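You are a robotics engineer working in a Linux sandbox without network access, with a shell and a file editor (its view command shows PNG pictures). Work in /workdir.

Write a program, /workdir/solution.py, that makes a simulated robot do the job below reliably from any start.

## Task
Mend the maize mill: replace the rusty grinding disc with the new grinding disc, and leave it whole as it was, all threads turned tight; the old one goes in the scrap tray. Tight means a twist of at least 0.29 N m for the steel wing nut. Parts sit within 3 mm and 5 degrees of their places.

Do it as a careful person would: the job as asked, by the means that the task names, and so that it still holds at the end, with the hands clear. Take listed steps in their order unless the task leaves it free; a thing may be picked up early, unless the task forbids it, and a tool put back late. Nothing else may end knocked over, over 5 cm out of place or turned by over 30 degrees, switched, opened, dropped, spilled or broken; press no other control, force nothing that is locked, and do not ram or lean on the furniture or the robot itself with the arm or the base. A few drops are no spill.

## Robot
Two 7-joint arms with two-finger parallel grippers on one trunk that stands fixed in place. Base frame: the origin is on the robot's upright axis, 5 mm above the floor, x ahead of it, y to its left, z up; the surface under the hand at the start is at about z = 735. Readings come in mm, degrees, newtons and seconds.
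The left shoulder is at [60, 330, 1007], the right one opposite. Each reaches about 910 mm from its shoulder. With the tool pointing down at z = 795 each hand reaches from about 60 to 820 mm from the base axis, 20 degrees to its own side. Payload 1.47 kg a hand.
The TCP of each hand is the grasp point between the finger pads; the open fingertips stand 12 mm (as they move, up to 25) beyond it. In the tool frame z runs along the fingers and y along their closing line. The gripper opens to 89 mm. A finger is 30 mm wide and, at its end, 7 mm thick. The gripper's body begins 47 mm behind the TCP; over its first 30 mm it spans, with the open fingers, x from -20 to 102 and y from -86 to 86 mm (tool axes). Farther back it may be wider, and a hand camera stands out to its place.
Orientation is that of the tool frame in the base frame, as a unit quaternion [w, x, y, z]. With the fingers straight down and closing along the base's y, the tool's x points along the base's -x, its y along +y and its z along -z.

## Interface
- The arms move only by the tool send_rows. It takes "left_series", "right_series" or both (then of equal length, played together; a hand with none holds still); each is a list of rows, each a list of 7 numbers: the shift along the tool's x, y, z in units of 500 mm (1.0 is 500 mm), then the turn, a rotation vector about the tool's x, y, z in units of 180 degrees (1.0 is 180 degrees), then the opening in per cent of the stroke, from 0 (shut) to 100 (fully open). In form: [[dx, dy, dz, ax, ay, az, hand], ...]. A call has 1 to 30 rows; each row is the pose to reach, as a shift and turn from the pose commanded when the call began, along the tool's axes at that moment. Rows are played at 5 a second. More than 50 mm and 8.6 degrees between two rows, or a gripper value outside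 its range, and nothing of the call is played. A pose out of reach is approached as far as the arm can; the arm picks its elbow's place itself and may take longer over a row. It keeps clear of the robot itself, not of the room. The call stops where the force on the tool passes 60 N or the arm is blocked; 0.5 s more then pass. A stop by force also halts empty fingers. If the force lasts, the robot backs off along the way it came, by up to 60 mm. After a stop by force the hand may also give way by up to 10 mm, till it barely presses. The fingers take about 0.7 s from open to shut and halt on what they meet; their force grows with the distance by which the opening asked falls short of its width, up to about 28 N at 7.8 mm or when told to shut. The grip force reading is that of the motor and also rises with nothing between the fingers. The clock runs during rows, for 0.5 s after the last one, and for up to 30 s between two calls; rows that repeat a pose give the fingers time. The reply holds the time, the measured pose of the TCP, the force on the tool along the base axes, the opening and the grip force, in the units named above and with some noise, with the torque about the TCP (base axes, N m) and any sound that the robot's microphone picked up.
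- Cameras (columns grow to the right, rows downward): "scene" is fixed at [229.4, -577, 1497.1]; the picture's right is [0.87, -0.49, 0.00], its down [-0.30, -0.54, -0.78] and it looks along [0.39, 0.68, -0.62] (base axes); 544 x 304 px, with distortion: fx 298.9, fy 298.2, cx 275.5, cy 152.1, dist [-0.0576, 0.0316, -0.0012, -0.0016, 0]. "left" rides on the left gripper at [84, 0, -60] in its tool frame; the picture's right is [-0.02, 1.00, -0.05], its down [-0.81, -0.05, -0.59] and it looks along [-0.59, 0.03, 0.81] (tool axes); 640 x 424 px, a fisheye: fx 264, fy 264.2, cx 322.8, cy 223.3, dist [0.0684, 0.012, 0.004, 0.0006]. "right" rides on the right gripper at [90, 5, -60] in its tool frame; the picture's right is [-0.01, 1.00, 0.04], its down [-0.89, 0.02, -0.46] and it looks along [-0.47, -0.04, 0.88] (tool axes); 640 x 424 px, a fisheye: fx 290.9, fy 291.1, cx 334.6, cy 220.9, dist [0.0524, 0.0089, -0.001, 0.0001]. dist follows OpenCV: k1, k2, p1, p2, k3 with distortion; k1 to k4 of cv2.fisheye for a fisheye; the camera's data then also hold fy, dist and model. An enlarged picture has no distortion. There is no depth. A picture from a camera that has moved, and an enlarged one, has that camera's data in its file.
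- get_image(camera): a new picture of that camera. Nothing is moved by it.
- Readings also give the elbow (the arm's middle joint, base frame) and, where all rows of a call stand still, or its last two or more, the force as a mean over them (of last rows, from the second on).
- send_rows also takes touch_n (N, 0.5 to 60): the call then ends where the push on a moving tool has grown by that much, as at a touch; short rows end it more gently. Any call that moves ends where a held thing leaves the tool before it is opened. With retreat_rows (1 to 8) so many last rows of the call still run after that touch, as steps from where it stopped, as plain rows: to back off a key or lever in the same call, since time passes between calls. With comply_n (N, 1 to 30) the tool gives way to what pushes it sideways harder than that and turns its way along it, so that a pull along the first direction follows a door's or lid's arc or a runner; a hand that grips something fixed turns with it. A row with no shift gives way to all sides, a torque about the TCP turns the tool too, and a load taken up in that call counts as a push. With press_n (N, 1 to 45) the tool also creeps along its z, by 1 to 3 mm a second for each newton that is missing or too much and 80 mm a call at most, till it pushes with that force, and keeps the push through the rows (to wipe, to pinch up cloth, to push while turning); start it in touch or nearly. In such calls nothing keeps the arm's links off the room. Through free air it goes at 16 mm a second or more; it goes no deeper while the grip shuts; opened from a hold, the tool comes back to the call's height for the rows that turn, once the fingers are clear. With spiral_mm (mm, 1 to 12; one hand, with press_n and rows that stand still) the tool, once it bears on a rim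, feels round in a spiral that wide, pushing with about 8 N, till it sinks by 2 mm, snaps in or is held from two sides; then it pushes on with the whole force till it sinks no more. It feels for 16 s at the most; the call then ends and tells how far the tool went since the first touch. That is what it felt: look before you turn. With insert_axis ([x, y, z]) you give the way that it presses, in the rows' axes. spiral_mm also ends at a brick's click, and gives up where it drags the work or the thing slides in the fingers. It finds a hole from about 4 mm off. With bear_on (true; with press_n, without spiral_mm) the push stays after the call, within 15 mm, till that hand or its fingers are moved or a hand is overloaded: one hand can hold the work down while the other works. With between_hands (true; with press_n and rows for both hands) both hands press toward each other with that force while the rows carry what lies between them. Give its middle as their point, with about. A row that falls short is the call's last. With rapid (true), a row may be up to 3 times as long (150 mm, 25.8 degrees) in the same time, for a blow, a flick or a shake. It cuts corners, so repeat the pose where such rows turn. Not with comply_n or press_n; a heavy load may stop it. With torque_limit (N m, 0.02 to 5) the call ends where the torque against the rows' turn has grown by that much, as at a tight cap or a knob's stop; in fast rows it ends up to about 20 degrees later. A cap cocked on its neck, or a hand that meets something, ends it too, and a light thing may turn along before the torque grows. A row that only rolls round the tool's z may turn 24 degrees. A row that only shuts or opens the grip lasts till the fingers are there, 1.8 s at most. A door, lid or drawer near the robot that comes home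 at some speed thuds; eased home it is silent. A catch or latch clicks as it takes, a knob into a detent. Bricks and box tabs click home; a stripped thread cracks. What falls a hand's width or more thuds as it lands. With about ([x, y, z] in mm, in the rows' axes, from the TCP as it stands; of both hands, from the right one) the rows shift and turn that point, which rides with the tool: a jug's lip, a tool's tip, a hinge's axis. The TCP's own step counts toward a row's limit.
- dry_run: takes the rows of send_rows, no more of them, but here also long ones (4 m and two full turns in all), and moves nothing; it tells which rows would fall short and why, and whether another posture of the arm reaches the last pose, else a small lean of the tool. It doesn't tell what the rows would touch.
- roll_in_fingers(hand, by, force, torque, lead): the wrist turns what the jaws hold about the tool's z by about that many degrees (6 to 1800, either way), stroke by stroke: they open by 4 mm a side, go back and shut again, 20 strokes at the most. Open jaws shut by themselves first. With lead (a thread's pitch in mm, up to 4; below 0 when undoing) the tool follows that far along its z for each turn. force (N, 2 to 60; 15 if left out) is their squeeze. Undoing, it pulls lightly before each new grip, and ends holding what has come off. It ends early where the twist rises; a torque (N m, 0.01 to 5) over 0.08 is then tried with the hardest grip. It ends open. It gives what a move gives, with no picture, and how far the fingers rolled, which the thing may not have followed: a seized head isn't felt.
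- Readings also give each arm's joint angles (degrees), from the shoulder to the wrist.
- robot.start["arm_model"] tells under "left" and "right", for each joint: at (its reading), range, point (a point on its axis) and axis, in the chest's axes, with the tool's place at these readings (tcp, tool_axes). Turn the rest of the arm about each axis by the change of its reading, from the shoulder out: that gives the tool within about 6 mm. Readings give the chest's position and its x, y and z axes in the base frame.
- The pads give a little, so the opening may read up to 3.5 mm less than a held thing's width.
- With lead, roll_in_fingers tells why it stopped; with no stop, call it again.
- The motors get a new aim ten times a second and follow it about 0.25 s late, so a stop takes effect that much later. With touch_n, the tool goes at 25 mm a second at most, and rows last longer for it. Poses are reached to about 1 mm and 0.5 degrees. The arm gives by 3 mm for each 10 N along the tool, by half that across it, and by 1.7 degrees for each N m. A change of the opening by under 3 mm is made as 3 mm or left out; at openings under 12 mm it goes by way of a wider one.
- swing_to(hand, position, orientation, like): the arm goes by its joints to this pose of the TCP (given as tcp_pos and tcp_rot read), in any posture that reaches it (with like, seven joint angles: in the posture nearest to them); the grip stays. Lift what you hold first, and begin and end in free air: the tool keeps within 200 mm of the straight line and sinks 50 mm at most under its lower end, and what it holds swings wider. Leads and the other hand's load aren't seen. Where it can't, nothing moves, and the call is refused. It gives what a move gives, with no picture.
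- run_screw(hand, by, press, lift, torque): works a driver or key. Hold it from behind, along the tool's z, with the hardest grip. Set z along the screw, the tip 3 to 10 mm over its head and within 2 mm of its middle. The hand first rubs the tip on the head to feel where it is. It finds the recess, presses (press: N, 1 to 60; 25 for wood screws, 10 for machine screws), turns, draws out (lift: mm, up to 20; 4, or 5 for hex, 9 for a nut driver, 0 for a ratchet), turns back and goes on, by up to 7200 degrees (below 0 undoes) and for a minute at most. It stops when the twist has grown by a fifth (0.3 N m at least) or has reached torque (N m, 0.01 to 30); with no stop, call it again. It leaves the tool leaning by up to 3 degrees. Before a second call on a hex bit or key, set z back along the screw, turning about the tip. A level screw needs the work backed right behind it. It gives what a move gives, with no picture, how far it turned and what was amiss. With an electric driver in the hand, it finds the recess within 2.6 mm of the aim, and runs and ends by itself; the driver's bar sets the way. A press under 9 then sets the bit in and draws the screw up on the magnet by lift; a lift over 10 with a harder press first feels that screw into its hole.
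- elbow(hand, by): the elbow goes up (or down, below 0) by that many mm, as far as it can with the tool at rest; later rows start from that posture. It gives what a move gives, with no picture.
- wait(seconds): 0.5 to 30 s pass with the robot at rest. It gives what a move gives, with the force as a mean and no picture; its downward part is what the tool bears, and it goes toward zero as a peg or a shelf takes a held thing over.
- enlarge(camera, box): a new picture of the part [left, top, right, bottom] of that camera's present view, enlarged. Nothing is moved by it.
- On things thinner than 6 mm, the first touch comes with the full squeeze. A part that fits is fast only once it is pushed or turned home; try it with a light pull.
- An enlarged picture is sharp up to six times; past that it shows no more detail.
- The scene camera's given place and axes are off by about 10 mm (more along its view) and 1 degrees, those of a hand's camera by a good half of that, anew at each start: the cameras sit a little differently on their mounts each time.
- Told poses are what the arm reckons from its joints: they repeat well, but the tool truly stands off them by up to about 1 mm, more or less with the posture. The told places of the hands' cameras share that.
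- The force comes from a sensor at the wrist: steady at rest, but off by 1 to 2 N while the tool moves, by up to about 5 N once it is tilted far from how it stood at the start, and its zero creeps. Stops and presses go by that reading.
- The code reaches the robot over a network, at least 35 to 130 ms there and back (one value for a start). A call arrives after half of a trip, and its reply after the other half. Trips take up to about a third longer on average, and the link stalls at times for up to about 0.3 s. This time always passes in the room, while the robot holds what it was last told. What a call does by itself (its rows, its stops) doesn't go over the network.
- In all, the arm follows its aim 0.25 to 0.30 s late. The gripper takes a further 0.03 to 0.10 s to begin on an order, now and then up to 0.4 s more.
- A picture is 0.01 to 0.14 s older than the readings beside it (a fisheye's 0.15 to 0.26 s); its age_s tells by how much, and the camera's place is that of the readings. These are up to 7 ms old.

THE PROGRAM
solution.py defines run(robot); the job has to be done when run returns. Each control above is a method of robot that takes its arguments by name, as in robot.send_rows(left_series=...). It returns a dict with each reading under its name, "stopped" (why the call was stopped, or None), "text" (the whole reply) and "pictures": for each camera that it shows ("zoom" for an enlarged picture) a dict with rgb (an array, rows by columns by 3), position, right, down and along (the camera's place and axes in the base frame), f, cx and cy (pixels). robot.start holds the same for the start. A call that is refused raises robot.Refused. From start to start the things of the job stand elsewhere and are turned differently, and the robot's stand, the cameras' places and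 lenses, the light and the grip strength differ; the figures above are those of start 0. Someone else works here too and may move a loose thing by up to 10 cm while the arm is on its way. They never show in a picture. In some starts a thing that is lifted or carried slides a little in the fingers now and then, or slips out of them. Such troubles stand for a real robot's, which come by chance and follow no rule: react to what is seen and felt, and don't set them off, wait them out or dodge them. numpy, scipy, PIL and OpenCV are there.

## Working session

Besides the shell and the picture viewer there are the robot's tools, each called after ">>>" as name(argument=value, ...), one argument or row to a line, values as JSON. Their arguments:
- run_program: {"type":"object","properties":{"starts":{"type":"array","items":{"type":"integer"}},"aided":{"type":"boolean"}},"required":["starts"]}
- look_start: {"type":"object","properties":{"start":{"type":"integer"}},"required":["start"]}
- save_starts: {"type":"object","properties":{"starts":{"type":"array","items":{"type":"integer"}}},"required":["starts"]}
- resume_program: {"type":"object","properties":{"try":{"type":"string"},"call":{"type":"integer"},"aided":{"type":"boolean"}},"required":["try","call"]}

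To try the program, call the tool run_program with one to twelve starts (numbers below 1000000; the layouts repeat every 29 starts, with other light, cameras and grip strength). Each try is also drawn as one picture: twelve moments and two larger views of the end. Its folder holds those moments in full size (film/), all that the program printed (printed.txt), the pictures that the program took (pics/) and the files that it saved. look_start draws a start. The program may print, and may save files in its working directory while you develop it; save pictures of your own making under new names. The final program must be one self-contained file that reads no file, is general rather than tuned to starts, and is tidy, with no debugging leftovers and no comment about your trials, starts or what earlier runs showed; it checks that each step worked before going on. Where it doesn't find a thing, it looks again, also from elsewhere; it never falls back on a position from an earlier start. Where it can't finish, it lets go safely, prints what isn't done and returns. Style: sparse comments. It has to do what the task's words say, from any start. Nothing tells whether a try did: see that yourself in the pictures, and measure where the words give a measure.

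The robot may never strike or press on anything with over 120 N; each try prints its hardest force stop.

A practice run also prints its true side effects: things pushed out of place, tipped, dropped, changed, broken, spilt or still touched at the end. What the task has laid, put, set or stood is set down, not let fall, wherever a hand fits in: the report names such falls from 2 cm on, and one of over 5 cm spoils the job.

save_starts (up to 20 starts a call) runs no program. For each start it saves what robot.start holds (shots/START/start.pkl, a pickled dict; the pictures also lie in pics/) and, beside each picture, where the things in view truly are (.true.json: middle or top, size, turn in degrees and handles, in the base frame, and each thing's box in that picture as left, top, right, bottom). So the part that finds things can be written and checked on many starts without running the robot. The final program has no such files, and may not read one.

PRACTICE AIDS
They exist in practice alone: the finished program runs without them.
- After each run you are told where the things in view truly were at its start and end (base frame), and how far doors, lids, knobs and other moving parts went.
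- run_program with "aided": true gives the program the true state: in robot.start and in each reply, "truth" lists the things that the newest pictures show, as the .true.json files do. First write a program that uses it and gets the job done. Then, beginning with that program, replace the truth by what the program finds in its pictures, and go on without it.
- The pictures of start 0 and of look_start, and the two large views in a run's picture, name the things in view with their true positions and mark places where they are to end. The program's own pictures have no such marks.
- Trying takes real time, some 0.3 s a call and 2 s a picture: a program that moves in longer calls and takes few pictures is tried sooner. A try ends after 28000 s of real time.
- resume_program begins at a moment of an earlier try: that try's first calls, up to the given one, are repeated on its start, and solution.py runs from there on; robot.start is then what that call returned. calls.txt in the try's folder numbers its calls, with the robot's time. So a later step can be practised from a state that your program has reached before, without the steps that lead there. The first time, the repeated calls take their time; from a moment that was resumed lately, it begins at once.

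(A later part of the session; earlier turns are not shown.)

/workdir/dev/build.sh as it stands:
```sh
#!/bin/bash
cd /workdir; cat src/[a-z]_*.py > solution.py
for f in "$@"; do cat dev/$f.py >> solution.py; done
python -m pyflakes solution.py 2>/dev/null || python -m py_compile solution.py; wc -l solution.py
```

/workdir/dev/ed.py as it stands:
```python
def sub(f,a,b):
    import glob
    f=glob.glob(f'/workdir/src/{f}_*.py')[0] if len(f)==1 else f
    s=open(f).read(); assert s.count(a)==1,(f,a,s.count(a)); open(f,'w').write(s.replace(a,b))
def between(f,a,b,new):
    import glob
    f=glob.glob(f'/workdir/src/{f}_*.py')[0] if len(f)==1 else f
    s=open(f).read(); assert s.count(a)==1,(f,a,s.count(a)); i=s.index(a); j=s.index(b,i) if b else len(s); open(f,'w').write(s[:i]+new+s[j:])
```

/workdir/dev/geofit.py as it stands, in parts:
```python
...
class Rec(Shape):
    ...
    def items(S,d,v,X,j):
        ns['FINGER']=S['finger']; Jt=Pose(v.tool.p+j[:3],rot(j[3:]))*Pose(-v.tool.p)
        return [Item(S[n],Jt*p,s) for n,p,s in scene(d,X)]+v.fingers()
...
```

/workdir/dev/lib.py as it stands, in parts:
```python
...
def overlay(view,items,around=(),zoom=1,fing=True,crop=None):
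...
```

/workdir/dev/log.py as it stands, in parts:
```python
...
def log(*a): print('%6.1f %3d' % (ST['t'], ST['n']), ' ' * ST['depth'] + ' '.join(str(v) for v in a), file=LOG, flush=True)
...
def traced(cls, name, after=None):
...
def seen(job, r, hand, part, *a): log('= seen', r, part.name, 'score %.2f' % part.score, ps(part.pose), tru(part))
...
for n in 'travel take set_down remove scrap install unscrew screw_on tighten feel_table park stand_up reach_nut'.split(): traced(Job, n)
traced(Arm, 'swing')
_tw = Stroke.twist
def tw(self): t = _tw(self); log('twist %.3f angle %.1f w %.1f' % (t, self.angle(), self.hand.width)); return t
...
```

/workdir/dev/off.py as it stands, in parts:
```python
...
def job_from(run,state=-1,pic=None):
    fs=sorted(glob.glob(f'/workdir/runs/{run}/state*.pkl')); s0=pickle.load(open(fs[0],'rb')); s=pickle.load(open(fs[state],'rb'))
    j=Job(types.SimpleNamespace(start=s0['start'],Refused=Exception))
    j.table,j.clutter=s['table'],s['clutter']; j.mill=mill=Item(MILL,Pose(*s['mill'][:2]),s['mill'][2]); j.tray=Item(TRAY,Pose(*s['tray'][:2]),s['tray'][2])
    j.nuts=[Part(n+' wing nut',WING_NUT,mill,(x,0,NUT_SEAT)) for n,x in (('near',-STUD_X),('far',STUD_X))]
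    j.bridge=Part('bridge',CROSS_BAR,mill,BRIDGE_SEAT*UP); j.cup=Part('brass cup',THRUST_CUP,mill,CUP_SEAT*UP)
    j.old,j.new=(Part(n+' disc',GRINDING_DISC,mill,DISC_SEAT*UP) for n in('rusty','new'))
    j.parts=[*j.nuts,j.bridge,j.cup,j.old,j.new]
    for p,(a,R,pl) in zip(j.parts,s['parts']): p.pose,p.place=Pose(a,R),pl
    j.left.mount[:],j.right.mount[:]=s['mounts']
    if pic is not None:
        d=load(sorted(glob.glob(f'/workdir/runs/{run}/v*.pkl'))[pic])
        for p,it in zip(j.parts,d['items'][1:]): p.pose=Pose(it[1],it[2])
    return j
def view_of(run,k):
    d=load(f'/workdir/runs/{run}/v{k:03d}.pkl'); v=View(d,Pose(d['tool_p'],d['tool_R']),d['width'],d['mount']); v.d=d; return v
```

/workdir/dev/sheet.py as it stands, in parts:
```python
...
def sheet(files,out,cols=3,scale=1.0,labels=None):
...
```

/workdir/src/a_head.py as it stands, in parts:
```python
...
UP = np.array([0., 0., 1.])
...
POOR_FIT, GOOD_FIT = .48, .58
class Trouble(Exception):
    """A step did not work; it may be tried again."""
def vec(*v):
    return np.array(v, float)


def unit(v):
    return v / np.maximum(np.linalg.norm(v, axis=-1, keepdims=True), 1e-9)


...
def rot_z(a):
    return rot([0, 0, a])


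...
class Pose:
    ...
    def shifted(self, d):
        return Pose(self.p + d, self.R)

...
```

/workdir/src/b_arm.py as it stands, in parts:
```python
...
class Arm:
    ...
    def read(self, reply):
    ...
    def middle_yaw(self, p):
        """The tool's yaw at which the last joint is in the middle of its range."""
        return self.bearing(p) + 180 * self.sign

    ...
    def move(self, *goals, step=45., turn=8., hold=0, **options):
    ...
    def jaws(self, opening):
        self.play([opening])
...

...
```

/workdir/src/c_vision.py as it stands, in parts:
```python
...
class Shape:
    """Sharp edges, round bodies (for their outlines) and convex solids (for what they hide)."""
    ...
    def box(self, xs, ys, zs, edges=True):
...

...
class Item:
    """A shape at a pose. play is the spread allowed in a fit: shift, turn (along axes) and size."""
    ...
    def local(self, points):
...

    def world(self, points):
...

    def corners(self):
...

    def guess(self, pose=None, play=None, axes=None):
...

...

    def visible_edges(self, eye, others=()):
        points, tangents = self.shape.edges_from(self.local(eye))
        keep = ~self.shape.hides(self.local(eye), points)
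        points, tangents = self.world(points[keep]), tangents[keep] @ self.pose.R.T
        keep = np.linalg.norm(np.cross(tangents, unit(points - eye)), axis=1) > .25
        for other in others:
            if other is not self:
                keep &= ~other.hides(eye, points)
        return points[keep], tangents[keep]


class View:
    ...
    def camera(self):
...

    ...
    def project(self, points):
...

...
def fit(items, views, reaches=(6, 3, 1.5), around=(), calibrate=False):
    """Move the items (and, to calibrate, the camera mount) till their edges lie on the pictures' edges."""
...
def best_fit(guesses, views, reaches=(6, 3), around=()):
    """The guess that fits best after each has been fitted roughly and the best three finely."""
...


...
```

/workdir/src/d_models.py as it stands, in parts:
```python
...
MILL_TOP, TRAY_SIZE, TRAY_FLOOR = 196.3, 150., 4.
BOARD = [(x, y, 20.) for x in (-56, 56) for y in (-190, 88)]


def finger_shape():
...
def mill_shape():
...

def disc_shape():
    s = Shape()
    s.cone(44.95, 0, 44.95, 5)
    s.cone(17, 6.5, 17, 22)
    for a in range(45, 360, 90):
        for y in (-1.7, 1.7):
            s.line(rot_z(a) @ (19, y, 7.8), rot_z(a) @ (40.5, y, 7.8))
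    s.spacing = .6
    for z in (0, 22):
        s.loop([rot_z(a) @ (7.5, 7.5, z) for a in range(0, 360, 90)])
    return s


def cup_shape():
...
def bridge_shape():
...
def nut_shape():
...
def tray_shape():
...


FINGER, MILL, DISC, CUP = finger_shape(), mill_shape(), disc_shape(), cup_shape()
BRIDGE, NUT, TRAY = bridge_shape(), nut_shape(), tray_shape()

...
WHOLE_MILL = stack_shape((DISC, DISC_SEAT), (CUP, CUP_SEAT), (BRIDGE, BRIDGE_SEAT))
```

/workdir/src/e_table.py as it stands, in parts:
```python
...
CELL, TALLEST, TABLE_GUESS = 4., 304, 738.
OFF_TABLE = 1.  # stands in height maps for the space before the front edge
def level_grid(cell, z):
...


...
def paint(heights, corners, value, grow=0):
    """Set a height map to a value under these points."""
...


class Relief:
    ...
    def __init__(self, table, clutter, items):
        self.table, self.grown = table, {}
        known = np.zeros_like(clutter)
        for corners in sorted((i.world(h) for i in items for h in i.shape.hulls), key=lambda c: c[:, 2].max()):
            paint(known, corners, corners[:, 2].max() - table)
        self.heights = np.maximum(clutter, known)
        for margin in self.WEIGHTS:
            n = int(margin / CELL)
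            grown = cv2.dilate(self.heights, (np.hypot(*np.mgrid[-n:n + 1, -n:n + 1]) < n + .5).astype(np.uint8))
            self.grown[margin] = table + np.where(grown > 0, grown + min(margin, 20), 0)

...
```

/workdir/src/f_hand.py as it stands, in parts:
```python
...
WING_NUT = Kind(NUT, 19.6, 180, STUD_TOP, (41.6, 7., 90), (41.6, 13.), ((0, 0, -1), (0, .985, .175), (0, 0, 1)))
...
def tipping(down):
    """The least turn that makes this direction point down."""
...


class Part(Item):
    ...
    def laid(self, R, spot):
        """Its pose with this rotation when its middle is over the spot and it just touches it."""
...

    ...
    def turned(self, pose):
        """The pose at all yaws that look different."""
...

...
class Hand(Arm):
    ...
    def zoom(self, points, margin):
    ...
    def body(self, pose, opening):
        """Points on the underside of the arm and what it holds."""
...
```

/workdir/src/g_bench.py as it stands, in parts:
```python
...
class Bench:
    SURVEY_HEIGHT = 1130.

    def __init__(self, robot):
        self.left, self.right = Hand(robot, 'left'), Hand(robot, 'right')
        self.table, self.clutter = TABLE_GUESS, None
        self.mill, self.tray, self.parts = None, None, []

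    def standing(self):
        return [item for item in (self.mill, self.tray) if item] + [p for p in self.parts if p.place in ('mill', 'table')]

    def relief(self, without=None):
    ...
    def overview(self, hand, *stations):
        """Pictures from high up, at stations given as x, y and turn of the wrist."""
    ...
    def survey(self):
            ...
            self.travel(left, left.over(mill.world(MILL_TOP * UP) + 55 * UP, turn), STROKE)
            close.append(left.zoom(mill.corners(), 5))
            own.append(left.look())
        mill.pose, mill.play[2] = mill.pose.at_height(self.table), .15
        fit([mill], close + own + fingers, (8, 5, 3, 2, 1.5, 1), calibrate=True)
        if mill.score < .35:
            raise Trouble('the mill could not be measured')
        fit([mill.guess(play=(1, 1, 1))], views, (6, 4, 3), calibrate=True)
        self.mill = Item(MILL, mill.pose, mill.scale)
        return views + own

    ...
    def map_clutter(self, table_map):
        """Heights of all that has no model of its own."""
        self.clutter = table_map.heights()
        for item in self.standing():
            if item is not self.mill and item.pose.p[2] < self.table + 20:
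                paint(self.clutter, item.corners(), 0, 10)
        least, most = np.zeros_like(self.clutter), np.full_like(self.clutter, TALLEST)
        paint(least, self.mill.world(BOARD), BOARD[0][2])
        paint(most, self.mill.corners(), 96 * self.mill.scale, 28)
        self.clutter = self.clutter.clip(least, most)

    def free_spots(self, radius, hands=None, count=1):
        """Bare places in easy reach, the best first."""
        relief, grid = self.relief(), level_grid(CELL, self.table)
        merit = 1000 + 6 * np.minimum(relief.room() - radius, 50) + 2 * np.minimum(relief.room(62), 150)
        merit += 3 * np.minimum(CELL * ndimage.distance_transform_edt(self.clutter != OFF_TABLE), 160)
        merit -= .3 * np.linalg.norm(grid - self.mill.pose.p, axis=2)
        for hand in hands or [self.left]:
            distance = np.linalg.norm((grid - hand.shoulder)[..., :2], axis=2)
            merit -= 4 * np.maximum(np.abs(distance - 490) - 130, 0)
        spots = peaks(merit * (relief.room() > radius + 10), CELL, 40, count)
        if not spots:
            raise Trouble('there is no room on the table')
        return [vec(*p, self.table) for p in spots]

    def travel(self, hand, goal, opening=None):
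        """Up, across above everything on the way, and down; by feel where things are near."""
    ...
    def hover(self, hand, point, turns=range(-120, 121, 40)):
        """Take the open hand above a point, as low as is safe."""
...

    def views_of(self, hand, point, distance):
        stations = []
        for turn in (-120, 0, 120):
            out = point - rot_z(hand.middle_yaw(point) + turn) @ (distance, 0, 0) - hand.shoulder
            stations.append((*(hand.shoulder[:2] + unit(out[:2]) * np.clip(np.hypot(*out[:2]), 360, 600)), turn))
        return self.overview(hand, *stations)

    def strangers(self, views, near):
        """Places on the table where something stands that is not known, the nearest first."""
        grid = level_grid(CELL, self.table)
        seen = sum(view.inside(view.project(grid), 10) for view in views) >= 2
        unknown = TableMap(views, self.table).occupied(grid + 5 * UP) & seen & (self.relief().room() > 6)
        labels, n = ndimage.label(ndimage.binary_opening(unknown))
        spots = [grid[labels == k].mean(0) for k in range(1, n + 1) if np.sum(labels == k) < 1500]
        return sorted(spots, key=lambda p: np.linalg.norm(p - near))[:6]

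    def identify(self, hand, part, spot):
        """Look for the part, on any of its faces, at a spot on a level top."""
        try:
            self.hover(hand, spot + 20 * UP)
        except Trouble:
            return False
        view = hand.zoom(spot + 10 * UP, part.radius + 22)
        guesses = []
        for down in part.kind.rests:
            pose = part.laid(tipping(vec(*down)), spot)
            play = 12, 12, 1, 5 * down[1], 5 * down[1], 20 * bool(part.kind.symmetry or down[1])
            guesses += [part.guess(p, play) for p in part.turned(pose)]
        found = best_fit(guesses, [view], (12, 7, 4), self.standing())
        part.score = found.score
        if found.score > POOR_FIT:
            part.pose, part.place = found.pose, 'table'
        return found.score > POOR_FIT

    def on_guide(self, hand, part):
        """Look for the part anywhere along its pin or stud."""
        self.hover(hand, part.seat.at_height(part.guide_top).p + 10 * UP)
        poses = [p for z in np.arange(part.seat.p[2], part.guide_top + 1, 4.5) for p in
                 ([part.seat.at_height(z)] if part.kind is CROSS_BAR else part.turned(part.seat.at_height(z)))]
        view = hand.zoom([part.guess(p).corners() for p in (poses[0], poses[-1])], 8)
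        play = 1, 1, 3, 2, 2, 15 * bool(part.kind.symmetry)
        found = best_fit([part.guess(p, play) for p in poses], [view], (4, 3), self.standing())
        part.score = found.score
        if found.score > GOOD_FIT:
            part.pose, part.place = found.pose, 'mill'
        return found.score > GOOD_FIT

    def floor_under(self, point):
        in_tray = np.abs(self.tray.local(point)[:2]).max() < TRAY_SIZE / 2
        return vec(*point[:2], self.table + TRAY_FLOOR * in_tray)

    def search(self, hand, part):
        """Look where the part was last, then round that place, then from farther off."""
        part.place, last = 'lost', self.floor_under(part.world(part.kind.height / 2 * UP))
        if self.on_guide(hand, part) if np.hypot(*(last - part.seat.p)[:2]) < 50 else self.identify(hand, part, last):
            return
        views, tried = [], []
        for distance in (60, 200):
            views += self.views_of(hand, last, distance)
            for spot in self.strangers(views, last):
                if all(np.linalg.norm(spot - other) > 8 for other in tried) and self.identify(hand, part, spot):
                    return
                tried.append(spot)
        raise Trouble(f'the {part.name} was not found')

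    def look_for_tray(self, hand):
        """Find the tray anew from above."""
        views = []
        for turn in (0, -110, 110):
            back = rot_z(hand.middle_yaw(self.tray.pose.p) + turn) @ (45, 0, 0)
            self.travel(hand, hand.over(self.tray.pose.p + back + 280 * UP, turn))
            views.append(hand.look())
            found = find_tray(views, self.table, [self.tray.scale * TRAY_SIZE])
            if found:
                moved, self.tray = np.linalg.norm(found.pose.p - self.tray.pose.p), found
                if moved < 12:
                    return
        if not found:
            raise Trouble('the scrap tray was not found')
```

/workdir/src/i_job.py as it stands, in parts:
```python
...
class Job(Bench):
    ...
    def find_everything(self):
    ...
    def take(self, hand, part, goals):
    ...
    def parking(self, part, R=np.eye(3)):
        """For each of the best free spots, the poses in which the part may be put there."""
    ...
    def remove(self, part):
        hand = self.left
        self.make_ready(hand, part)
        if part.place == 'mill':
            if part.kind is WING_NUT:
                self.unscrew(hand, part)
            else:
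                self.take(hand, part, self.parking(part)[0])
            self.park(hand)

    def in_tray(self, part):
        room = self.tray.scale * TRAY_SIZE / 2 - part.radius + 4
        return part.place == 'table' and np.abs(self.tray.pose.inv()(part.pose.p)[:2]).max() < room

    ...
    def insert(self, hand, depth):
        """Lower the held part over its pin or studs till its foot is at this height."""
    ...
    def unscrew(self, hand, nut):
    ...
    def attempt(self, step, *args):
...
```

View /workdir/dev/s2.jpg

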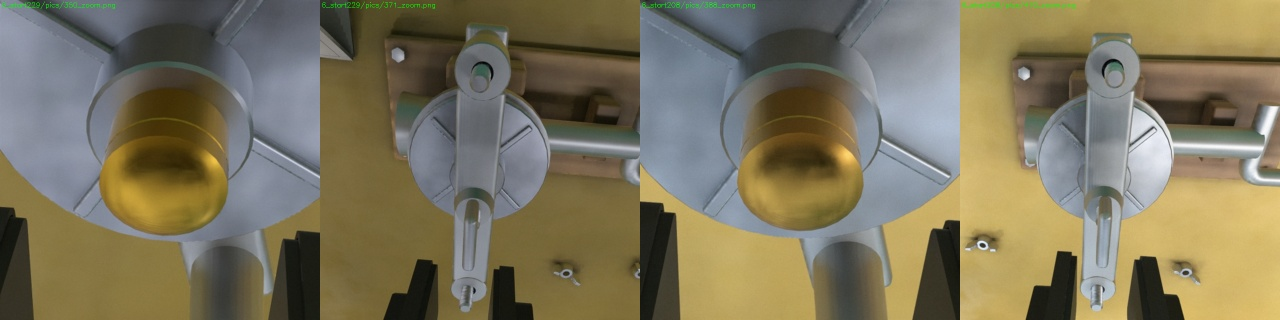

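```bash
cd /workdir && cat > dev/t8.py <<'E'
from off import *
run=sys.argv[1]; ks=[int(a) for a in sys.argv[2:]]
j=job_from(run,0); m=j.mill
s=Shape(3.)
exec(open('/workdir/dev/body.py').read())
it=Item(s,m.pose,m.scale); whole=Item(WHOLE_MILL,m.pose,m.scale)
ims=[]
for k in ks:
    v=view_of(run,k); v.mount=(j.left if v.d['side']=='left' else j.right).mount
    z=1 if v.lens is None else 2.2
    ims.append(overlay(v,[it],[whole],zoom=z,fing=False,crop=None if v.lens is None else (m.world([0,-60,40]),640)))
sheet(ims,'/workdir/dev/s.jpg',2,1)
print(m.scale,m.pose.p,m.pose.yaw)
E
cat > dev/body.py <<'E'
s.box((-52,52),(-186,84),(0,15))
s.box((-44,44),(-30,30),(15,40))
s.box((-26,26),(-122,-100),(15,40))
s.box((-12,12),(-150,0),(42,66))
s.box((-23,23),(30,70),(32,78))
s.box((-40,40),(-200,-145),(45,65))
E
cd dev; python - <<'E'
from off import *
for k in range(22):
    v=view_of('015_start122',k); print(k,v.d['side'],v.lens is None,v.camera.p, end=' | ')
E
python t8.py 015_start122 12 14 16 18
```

```text
0 right False [ 483.6 -189.2 1192.7] | 1 right True [ 483.6 -189.2 1192.7] | 2 right True [ 483.6 -189.2 1192.7] | 3 right True [ 483.6 -189.2 1192.7] | 4 right False [ 554.04 -345.74 1184.56] | 5 left False [ 484.4  324.2 1190.6] | 6 left True [ 485.6  324.1 1191.7] | 7 left True [ 485.6  324.1 1191.7] | 8 left True [ 485.6  324.1 1191.7] | 9 left False [ 577.9  423.9 1190.9] | 10 left False [ 633.6  124.4 1191.2] | 11 left True [ 550.23   42.96 1054.85] | 12 left False [ 550.23   42.96 1054.95] | 13 left True [ 658.91  -23.55 1055.56] | 14 left False [ 658.91  -23.55 1055.66] | 15 left True [ 735.23   78.99 1054.46] | 16 left False [ 735.23   78.99 1054.46] | 17 left True [ 630.81  163.75 1054.45] | 18 left False [ 630.81  163.75 1054.45] | 19 left True [474.34  79.51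 907.71] | 20 left True [ 660.34   21.31 1037.61] | 21 left True [ 669.04   41.71 1040.39] | 0.9549052426085471 [641.22  69.05 748.74] 5.100218282455989
```

View /workdir/dev/s.jpg

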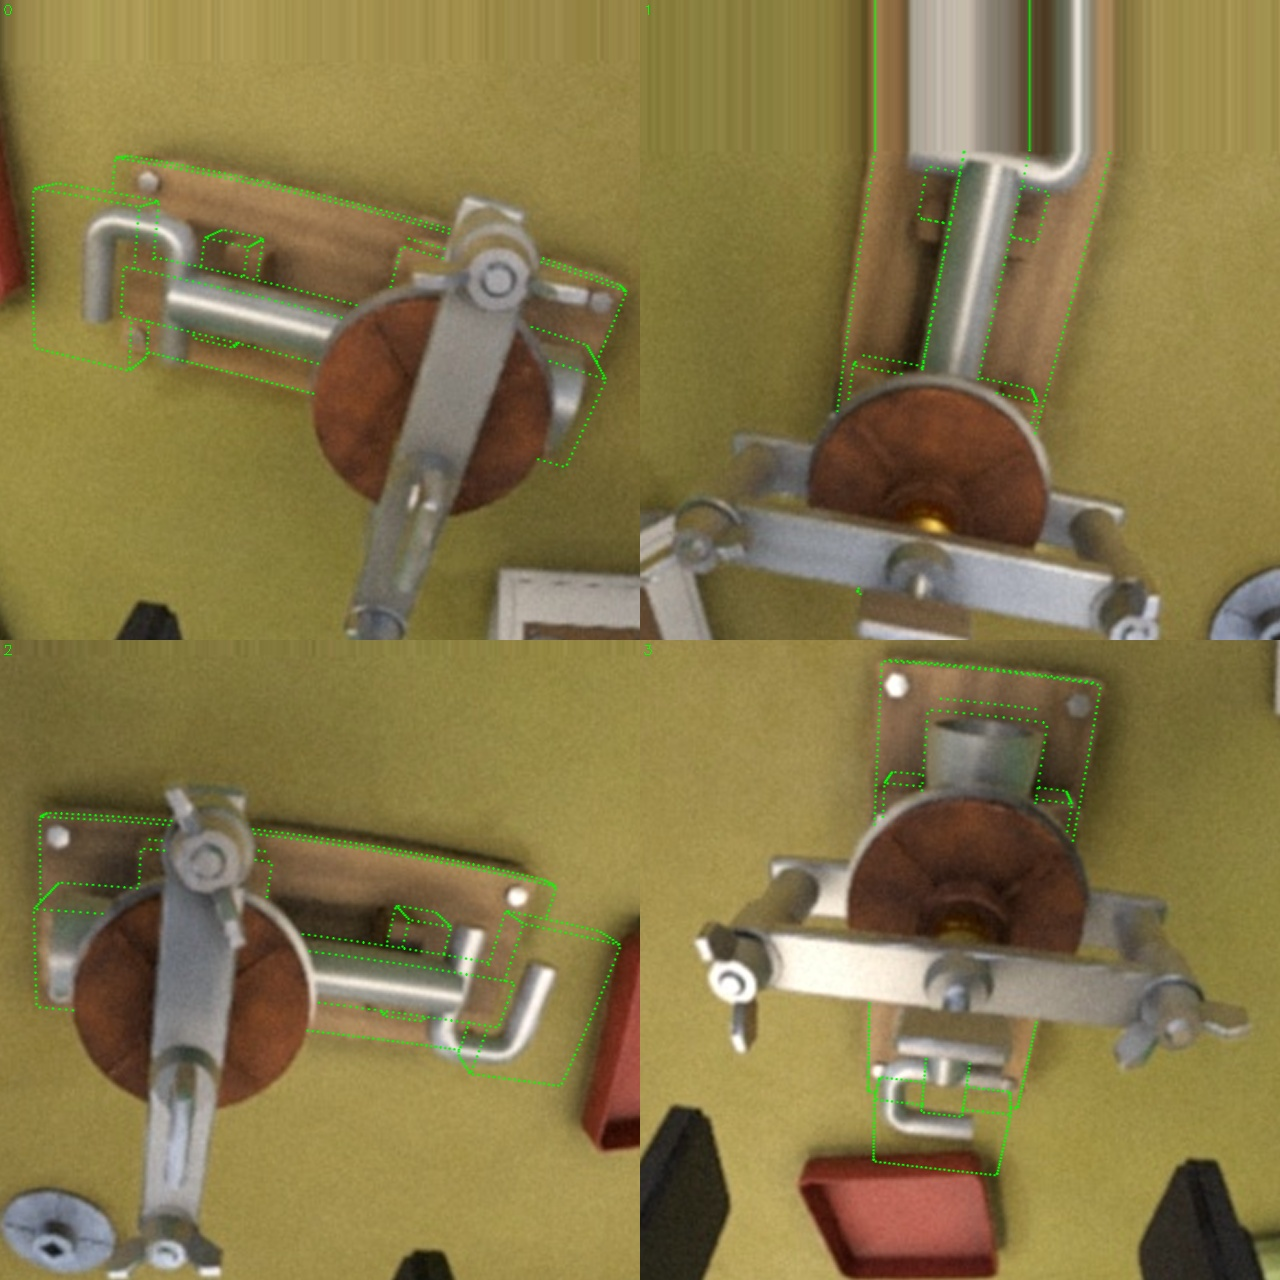

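```bash
cd /workdir/dev && python - <<'E'
from off import *
from scipy.optimize import least_squares
run='015_start122'; j=job_from(run,0); m=j.mill
V=[view_of(run,k) for k in (12,14,16,18)]
for v in V: v.mount=j.left.mount
def tri(name,**o):
    def r(p):
        out=[]
        for k,u in o.items():
            v=V[int(k[1])]; c=np.round((v.project(m.world([0,-60,40]))+.5)*2.2)
            out+=list((v.project(m.world(p))+.5)*2.2-c+320-np.array(u))
        return out
    s=least_squares(r,[0,0,40.]); print(name,s.x,np.abs(s.fun).max().round(1))
tri('junction',v0=(178,298),v2=(462,355),v3=(305,438))
tri('clamp tip',v0=(98,320),v2=(543,325),v3=(332,488))
tri('clamp tip2',v0=(173,362),v2=(470,290),v3=(372,445))
tri('clamp bend',v0=(143,222),v2=(478,413),v3=(252,455))
tri('bolt',v0=(600,300),v3=(438,65))
tri('bolt',v2=(58,196),v3=(256,44))
tri('bolt',v2=(517,256),v3=(238,430),v0=(138,338))
tri('hopper',v0=(578,410),v2=(50,325),v3=(345,95))
tri('cradle',v2=(143,215),v3=(247,143))
E
cat > body.py <<'E'
s.box((-52,52),(-184,84),(0,15))
s.box((-44,44),(-30,30),(15,40))
s.box((-26,26),(-116,-94),(15,46))
s.box((-11,11),(-130,0),(53,75))
s.box((-22,22),(30,62),(42,86))
s.box((-40,28),(-170,-120),(57,71))
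E
python t8.py 015_start130 11 13 15 17
```

```text
junction [  -0.61 -126.58   59.32] 3.1
clamp tip [  20.09 -167.7    56.07] 1.8
clamp tip2 [  32.98 -123.07   61.17] 6.8
clamp bend [ -31.62 -148.33   55.54] 1.7
bolt [  30.06   87.64 -153.4 ] 59.4
bolt [ -42.67   90.44 -224.54] 49.3
bolt [  19.97 -166.29   12.6 ] 98.0
hopper [-2.48 63.66 74.83] 4.2
cradle [ -39.72   14.58 -174.14] 49.0
0.9400110499521068 [626.96 107.29 731.31] -5.614337860344019
```

```bash
cd /workdir/dev && cat > body.py <<'E'
for xs, ys, zs in (((-52, 52), (-184, 84), (0, 15)), ((-44, 44), (-30, 30), (15, 44)), ((-26, 26), (-116, -94), (15, 46)),
                       ((-12, 12), (-127, 0), (44, 68)), ((-22, 22), (30, 65), (33, 78)), ((-39, 34), (-175, -117), (49, 63))):
    s.box(xs,ys,zs)
E
python - <<'E'
from off import *
ims=[]
runs=sorted(r.split('/')[-1] for r in glob.glob('/workdir/runs/015_*'))
J={r:job_from(r,0) for r in runs}
runs.sort(key=lambda r:J[r].mill.scale); print([(r[-3:],round(J[r].mill.scale,3)) for r in runs])
s=Shape(3.); exec(open('body.py').read())
for run in (runs[0],runs[-1]):
    j=J[run]; m=j.mill
    it=Item(s,m.pose,m.scale); whole=Item(WHOLE_MILL,m.pose,m.scale)
    for k in (4,12):
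        v=view_of(run,k); v.mount=(j.left if v.d['side']=='left' else j.right).mount
        ims.append(overlay(v,[it],[whole],zoom=2.2 if k>4 else 3.5,fing=False,crop=(m.world([0,-60,40]),600)))
sheet(ims,'/workdir/dev/s.jpg',2,.9)
E
```

```text
[('119', np.float64(0.934)), ('130', np.float64(0.94)), ('122', np.float64(0.955)), ('121', np.float64(0.969)), ('129', np.float64(0.976)), ('133', np.float64(0.982)), ('131', np.float64(0.993)), ('117', np.float64(0.997)), ('127', np.float64(0.999)), ('128', np.float64(1.01)), ('125', np.float64(1.014)), ('116', np.float64(1.063))]
```

View /workdir/dev/s.jpg

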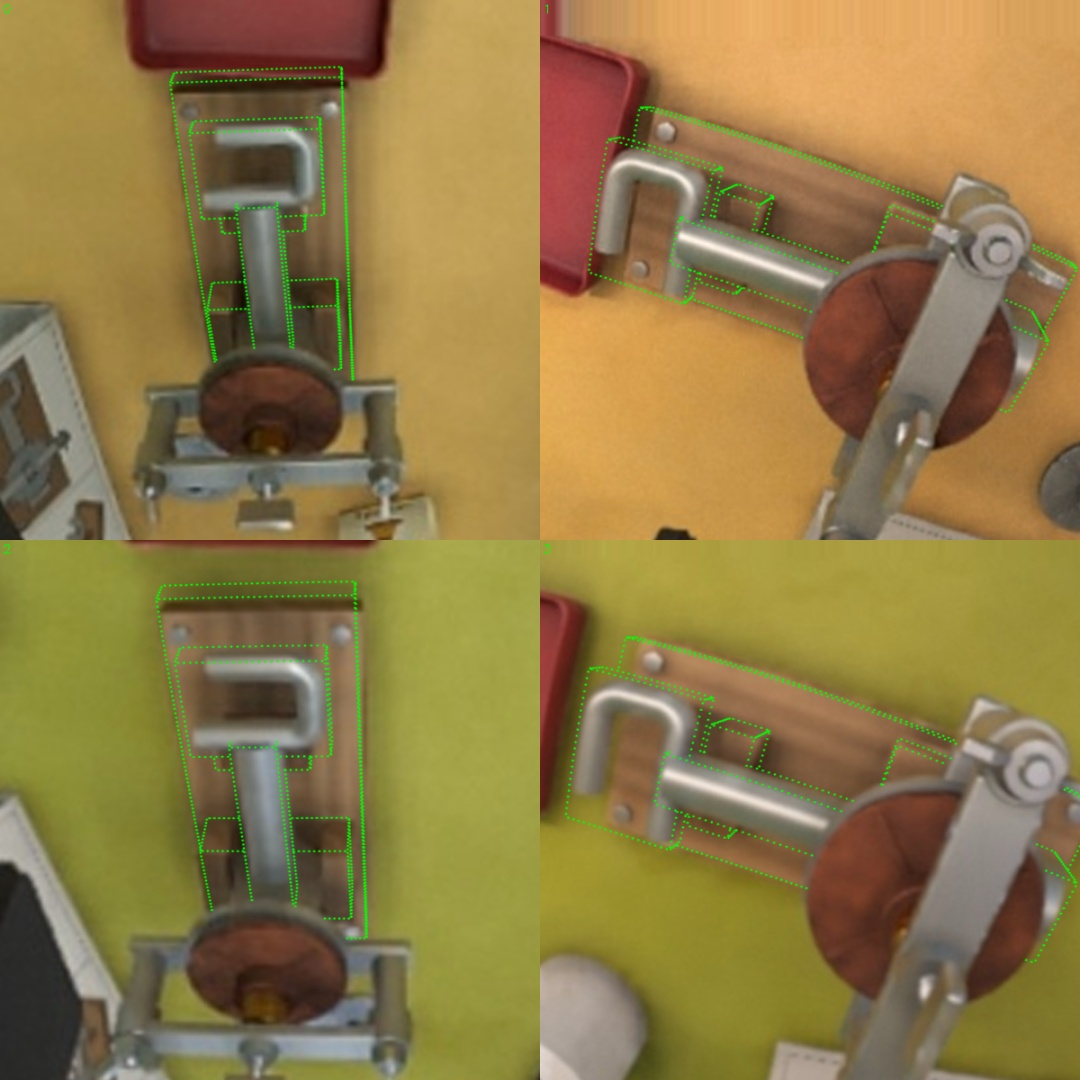

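```bash
cd /workdir && cp -r src dev/src_v1 && python - <<'E'
import sys; sys.path.insert(0,'dev')
from ed import *
sub('d',"BOARD = [(x, y, 20.) for x in (-56, 56) for y in (-190, 88)]\n","")
sub('d','''def disc_shape():''','''def base_shape():
    """Boxes round the board, the cradle's two blocks and the mill's column, hopper neck and clamp."""
    s = Shape()
    for box in (((-52, 52), (-180, 84), (0, 15)), ((-44, 44), (-30, 30), (15, 44)), ((-26, 26), (-116, -94), (15, 46)),
                ((-12, 12), (-127, 0), (44, 68)), ((-22, 22), (30, 65), (33, 78)), ((-39, 34), (-175, -117), (49, 63))):
        s.box(*box, False)
    return s


def disc_shape():''')
sub('d','''FINGER, MILL, DISC, CUP = finger_shape(), mill_shape(), disc_shape(), cup_shape()
BRIDGE, NUT, TRAY = bridge_shape(), nut_shape(), tray_shape()''','''FINGER, MILL, BASE, DISC = finger_shape(), mill_shape(), base_shape(), disc_shape()
CUP, BRIDGE, NUT, TRAY = cup_shape(), bridge_shape(), nut_shape(), tray_shape()''')
sub('e','''        known = np.zeros_like(clutter)
''','''        self.known = np.zeros_like(clutter)
''')
sub('e',"            paint(known, corners,","            paint(self.known, corners,")
sub('e',"np.maximum(clutter, known)","np.maximum(clutter, self.known)")
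sub('g',"        self.mill, self.tray, self.parts = None, None, []","        self.mill, self.base, self.tray, self.parts = None, None, None, []")
sub('g',"""        return [item for item in (self.mill, self.tray) if item] + [p for p in self.parts if p.place in ('mill', 'table')]
""","""        fixed = [item for item in (self.mill, self.base, self.tray) if item]
        return fixed + [p for p in self.parts if p.place in ('mill', 'table')]
""")
sub('g',"        self.mill = Item(MILL, mill.pose, mill.scale)\n","        self.mill, self.base = (Item(shape, mill.pose, mill.scale) for shape in (MILL, BASE))\n")
between('g',"        for item in self.standing():\n            if item is not self.mill and","    def free_spots",'''        for item in self.standing():
            paint(self.clutter, item.corners(), 0, 24 if item in (self.mill, self.base) else 10)

''')
E
cat dev/ed.py; sed -n '/def map_clutter/,/def free_spots/p' src/g_bench.py
```

```text
def sub(f,a,b):
    import glob
    f=glob.glob(f'/workdir/src/{f}_*.py')[0] if len(f)==1 else f
    s=open(f).read(); assert s.count(a)==1,(f,a,s.count(a)); open(f,'w').write(s.replace(a,b))
def between(f,a,b,new):
    import glob
    f=glob.glob(f'/workdir/src/{f}_*.py')[0] if len(f)==1 else f
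    s=open(f).read(); assert s.count(a)==1,(f,a,s.count(a)); i=s.index(a); j=s.index(b,i) if b else len(s); open(f,'w').write(s[:i]+new+s[j:])
    def map_clutter(self, table_map):
        """Heights of all that has no model of its own."""
        self.clutter = table_map.heights()
        for item in self.standing():
            paint(self.clutter, item.corners(), 0, 24 if item in (self.mill, self.base) else 10)

    def free_spots(self, radius, hands=None, count=1):
```

```bash
cd /workdir && cp dev/src_v1/e_table.py src/e_table.py && python - <<'E'
import sys; sys.path.insert(0,'dev')
from ed import *
sub('c','''    def visible_edges(self, eye, others=()):''','''    def contains(self, points):
        points = self.local(points)
        return np.any([np.all(points @ planes[:, :3].T + planes[:, 3] < 0, 1) for planes in self.shape.solids], 0)

    def visible_edges(self, eye, others=()):''')
between('g',"    def views_of(","    def strangers(",'''    def views_of(self, hand, point, distance):
        """Wide and enlarged pictures of a place, from three sides."""
        wide, close = [], []
        for turn in (-120, 0, 120):
            out = (point - rot_z(hand.middle_yaw(point) + turn) @ (distance, 0, 0) - hand.shoulder)[:2]
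            wide += self.overview(hand, (*(hand.shoulder[:2] + unit(out) * np.clip(np.hypot(*out), 360, 600)), turn))
            close.append(hand.zoom(point, self.SCATTER + 25))
        return wide, close

''')
between('g',"    def identify(","    def on_guide(",'''    def tops(self, point):
        """Level places straight over or under a point where a part could lie, the highest first."""
        column = vec(*point[:2], self.table - .5) + np.arange(MILL_TOP + 40)[:, None] * UP
        solid = np.any([column[:, 2] < self.table] + [item.contains(column) for item in self.standing()], 0)
        return [column[k] + .5 * UP for k in np.flatnonzero(solid)[::-1] if not solid[k + 1:k + 20].any()]

    def nooks(self, near):
        """Places on and beside known things, where a part would not show against the table."""
        grid, room = level_grid(CELL, near[2])[::3, ::3], self.relief().room(OFF_TABLE)[::3, ::3]
        return [top for p in grid[(room < 16) & (np.linalg.norm(grid - near, axis=2) < self.SCATTER)] for top in self.tops(p)]

    def recognise(self, part, views, spots):
        """Look in the pictures for the part, on any of its faces, near these spots on level tops."""
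        guesses, several = [], len(views) > 1
        for down in part.kind.rests:
            tilt = 5 * bool(down[1] or several)
            play = 12, 12, 3 if several else 1, tilt, tilt, 20 * bool(part.kind.symmetry or down[1])
            poses = part.turned(part.laid(tipping(vec(*down)), np.zeros(3)))
            guesses += [part.guess(pose.shifted(spot), play) for spot in spots for pose in poses]
        if len(guesses) > 100:
            guesses = sorted((fit([g], views, (9,)) for g in guesses), key=lambda g: -g.score)[:100]
        found = best_fit(guesses, views, (7, 4) if several else (12, 7, 4), self.standing())
        part.score = found.score
        if found.score > POOR_FIT:
            part.pose, part.place = found.pose, 'table'
        return found.score > POOR_FIT

    def identify(self, hand, part, spot):
        """Look closely for the part at a spot on a level top."""
        try:
            self.hover(hand, spot + 20 * UP)
        except Trouble:
            return False
        return self.recognise(part, [hand.zoom(spot + 10 * UP, part.radius + 22)], [spot])

''')
between('g',"    def floor_under(","    def look_for_tray(",'''    def search(self, hand, part):
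        """Look where the part was last, then round that place, then from farther off."""
        part.place = 'lost'
        last = self.tops(part.world(part.kind.height / 2 * UP))[-1]
        if self.on_guide(hand, part) if np.hypot(*(last - part.seat.p)[:2]) < 50 else self.identify(hand, part, last):
            return
        views, tried, nooks = [], [], self.nooks(last)
        for distance in (60, 200):
            wide, close = self.views_of(hand, last, distance)
            views += wide
            for spot in self.strangers(views, last):
                if all(np.linalg.norm(spot - other) > 8 for other in tried) and self.identify(hand, part, spot):
                    return
                tried.append(spot)
            if nooks and self.recognise(part, close, nooks):
                return
        raise Trouble(f'the {part.name} was not found')

''')
sub('g',"    SURVEY_HEIGHT = 1130.\n","    SURVEY_HEIGHT, SCATTER = 1130., 100.\n")
between('i',"        if part.place == 'mill':\n            if part.kind is WING_NUT:","    def in_tray(",'''        if part.place == 'mill' and part.kind is WING_NUT:
            self.unscrew(hand, part)
        elif part.pose.p[2] > self.table + 2.5:
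            self.take(hand, part, self.parking(part)[0])
        if hand.held:
            self.park(hand)

''')
sub('dev/off.py',"j.tray=Item(TRAY","j.base=Item(BASE,mill.pose,mill.scale); j.tray=Item(TRAY")
sub('dev/log.py',"traced(Arm, 'swing')","traced(Arm, 'swing')\ntraced(Job, 'recognise', lambda j, r, part, views, spots: len(spots) > 1 and (log('spots', len(spots), 'cpu', time.process_time()), seen(j, r, None, part)))")
E
cat > dev/drop.py <<'E'


# ---- development: let each part fall over the board when it is first parked
_park = Job.park
def park(self, hand):
    part = hand.held
    if getattr(part, 'tipped', False): return _park(self, hand)
    part.tipped = True
    k = int(self.mill.scale * 1e4) % 3
    at = {'near': [(-36, -62), (-36, 58), (-45, -80)], 'far': [(-36, 58), (-34, -60), (30, -60)], 'bridge': [None] * 3,
          'brass': [(-38, -58), (-38, 55), (-36, -75)], 'rusty': [(-85, -70), (-90, 70), (-80, -90)]}[part.name.split()[0]][k]
    if at is None: return _park(self, hand)
    log('DROP', part.name, at)
    g = hand.aim.shifted(self.mill.world([*at, 185]) - (hand.aim * hand.in_hand).p)
    self.travel(hand, g)
    hand.jaws(hand.width + 30); hand.move(hand.aim.shifted(unit(vec(*at, 0)) * 30), hold=2)
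    hand.held = None; part.pose, part.place = hand.pose * hand.in_hand, 'lost'
    raise Trouble('dropped on purpose')
Job.park = park
def mend(self):
    self.find_everything(); self.attempt(lambda: 0)
    for part in (*self.nuts, self.bridge, self.cup, self.old):
        for _ in range(3):
            try: self.remove(part); break
            except Trouble as e: print(e)
        self.attempt(lambda: 0)
        print(part.name, part.place, round(part.pose.tilt), np.round(part.pose.p))
    return []
Job.mend = mend
E
grep -n "floor_under\|BOARD" src/*.py; dev/build.sh log drop
cd dev; python - <<'E'
from off import *
import time
run='015_start122'; j=job_from(run,0)
V=[view_of(run,k) for k in (11,13,15)]
for v in V: v.mount=j.left.mount
p=j.nuts[0]; p.place='lost'
t=time.time(); n=j.nooks(j.mill.world([-50,-70,0])); print(len(n),time.time()-t, sorted({round(a[2]-j.table) for a in n}))
t=time.time(); print(j.recognise(p,V,n[:10]),p.score,time.time()-t)
E
```

```text
1812 solution.py
226 0.1115870475769043 [0, 14, 42, 44, 60, 65, 74, 99, 102, 111, 128, 153, 155, 157, 158, 187]
True 0.7227298684527304 8.937103986740112
```

```bash
cd /workdir && python - <<'E'
import sys; sys.path.insert(0,'dev')
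from ed import *
between('g',"        guesses, several = [], len(views) > 1\n","    def identify(",'''        guesses, several, standing = [], len(views) > 1, self.standing()
        for down in part.kind.rests:
            tilt = 5 * bool(down[1] or several)
            play = 12, 12, 3 if several else 1, tilt, tilt, 20 * bool(part.kind.symmetry or down[1])
            poses = part.turned(part.laid(tipping(vec(*down)), np.zeros(3)))
            guesses += [part.guess(pose.shifted(spot), play) for spot in spots for pose in poses]
        for reaches, around, keep in (((12,), (), 100), ((7, 4), standing, 3), ((3, 1.5, 1), standing, 1)):
            middles = [fit([g], views, reaches, around).world(part.kind.height / 3 * UP) for g in guesses]
            for g, taken in zip(guesses, np.any([item.contains(middles) for item in standing], 0)):
                g.score *= not taken
            guesses = sorted(guesses, key=lambda g: -g.score)[:keep]
        part.score = guesses[0].score
        if part.score > POOR_FIT:
            part.pose, part.place = guesses[0].pose, 'table'
        return part.score > POOR_FIT

''')
E
dev/build.sh log drop
```

```text
1814 solution.py
```

>>> run_program(
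  starts=[20,23,26],
  aided=true,
)

```text
start 20: the program ran to its end; ended at 755 s after 383 calls; force stops 0; side effects: cm rusty was dropped, not set down; picture: runs/017_start20/film.png
truly, at the start (base frame, mm): new grinding disc middle [483.0, 413.0, 747.0], turned -45.0 degrees; brass thrust cup middle [663.0, 130.0, 883.0], turned -85.0 degrees; mill bridge middle [663.0, 130.0, 910.0], turned -85.0 degrees; steel wing nut middle [593.0, 124.0, 915.0], turned 7.0 degrees; steel wing nut middle [733.0, 136.0, 916.0], turned 44.0 degrees; rusty grinding disc middle [663.0, 130.0, 863.0], turned -85.0 degrees; scrap top [709.0, -222.0, 739.0], turned -91.0 degrees; jar of honey middle [618.0, 353.0, 788.0], turned 17.0 degrees
truly, at the end (base frame, mm): new grinding disc middle [483.0, 413.0, 747.0], turned -45.0 degrees; brass thrust cup middle [656.0, 82.0, 764.0], turned -8.0 degrees; mill bridge middle [485.0, 0.0, 765.0], turned -120.0 degrees; steel wing nut middle [582.0, -23.0, 743.0], turned -64.0 degrees; steel wing nut middle [495.0, 271.0, 746.0], turned -150.0 degrees; rusty grinding disc middle [563.0, 44.0, 747.0], turned -82.0 degrees; scrap top [709.0, -222.0, 739.0], turned -91.0 degrees; jar of honey middle [618.0, 353.0, 788.0], turned 17.0 degrees; green plastic beaker middle [603.0, 506.0, 783.0], turned 147.0 degrees
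dropped on purpose
near wing nut table 0 [727.  80. 736.]
dropped on purpose
far wing nut table 0 [495. 271. 736.]
bridge table 0 [485.  -0. 735.]
dropped on purpose
the left hand could not get to its place
the left hand could not get to its place
brass cup table 90 [655.  74. 764.]
dropped on purpose
rusty disc table 0 [563.  44. 736.]
The mill is mended.

start 23: the program ran to its end; ended at 922 s after 446 calls; force stops 0; side effects: cm rusty was dropped, not set down; picture: runs/017_start23/film.png
truly, at the start (base frame, mm): new grinding disc middle [420.0, 267.0, 758.0], turned 133.0 degrees; brass thrust cup middle [603.0, 121.0, 881.0], turned -95.0 degrees; mill bridge middle [603.0, 121.0, 905.0], turned -95.0 degrees; steel wing nut middle [539.0, 126.0, 911.0], turned 82.0 degrees; steel wing nut middle [666.0, 116.0, 909.0], turned -95.0 degrees; rusty grinding disc middle [603.0, 121.0, 863.0], turned -95.0 degrees; scrap top [544.0, -193.0, 751.0], turned -49.0 degrees
truly, at the end (base frame, mm): new grinding disc middle [420.0, 267.0, 758.0], turned 133.0 degrees; brass thrust cup middle [562.0, 59.0, 771.0], turned -102.0 degrees; mill bridge middle [584.0, 335.0, 774.0], turned -90.0 degrees; steel wing nut middle [530.0, 103.0, 757.0], turned 56.0 degrees; steel wing nut middle [689.0, 112.0, 757.0], turned 171.0 degrees; rusty grinding disc middle [517.0, 40.0, 773.0], turned -90.0 degrees; scrap top [544.0, -193.0, 751.0], turned -49.0 degrees
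dropped on purpose
the left hand could not get to its place
the left hand could not get to its place
near wing nut table 180 [531.  94. 766.]
dropped on purpose
the far wing nut is not where it was
far wing nut table 3 [689. 112. 747.]
bridge table 0 [584. 336. 748.]
dropped on purpose
the brass cup is out of reach
the brass cup is out of reach
brass cup table 84 [ 632. -169.  758.]
dropped on purpose
the rusty disc was not found
the rusty disc was not found
rusty disc lost 0 [501.  21. 921.]
The mill is mended.

start 26: the program ran to its end; ended at 1098 s after 532 calls; force stops 0; side effects: cm rusty was dropped, not set down; picture: runs/017_start26/film.png
truly, at the start (base frame, mm): new grinding disc middle [490.0, 118.0, 750.0], turned 162.0 degrees; brass thrust cup middle [613.0, 32.0, 882.0], turned -93.0 degrees; mill bridge middle [613.0, 32.0, 908.0], turned -93.0 degrees; steel wing nut middle [545.0, 36.0, 911.0], turned -93.0 degrees; steel wing nut middle [681.0, 28.0, 912.0], turned 40.0 degrees; rusty grinding disc middle [613.0, 32.0, 862.0], turned -93.0 degrees; scrap top [480.0, -227.0, 743.0], turned -99.0 degrees; press pillar middle [536.0, 288.0, 784.0], turned -84.0 degrees
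truly, at the end (base frame, mm): new grinding disc middle [490.0, 118.0, 750.0], turned 162.0 degrees; mill bridge middle [416.0, 409.0, 768.0], turned -90.0 degrees; steel wing nut middle [583.0, -37.0, 765.0], turned 154.0 degrees; steel wing nut middle [680.0, 310.0, 749.0], turned 176.0 degrees; rusty grinding disc middle [517.0, -50.0, 759.0], turned -85.0 degrees; scrap top [480.0, -227.0, 743.0], turned -99.0 degrees; press pillar middle [536.0, 288.0, 784.0], turned -84.0 degrees; scrap tray middle [480.0, -227.0, 753.0], turned -99.0 degrees
dropped on purpose
the fingers met something on their way to the near wing nut
the fingers met something on their way to the near wing nut
near wing nut table 1 [557. -51. 755.]
dropped on purpose
far wing nut table 0 [680. 310. 739.]
bridge table 0 [416. 408. 739.]
dropped on purpose
the left hand could not get to its place
the left hand could not get to its place
brass cup table 77 [673.  58. 751.]
dropped on purpose
the rusty disc was not found
the rusty disc was not found
rusty disc lost 0 [507. -76. 922.]
The mill is mended.
```

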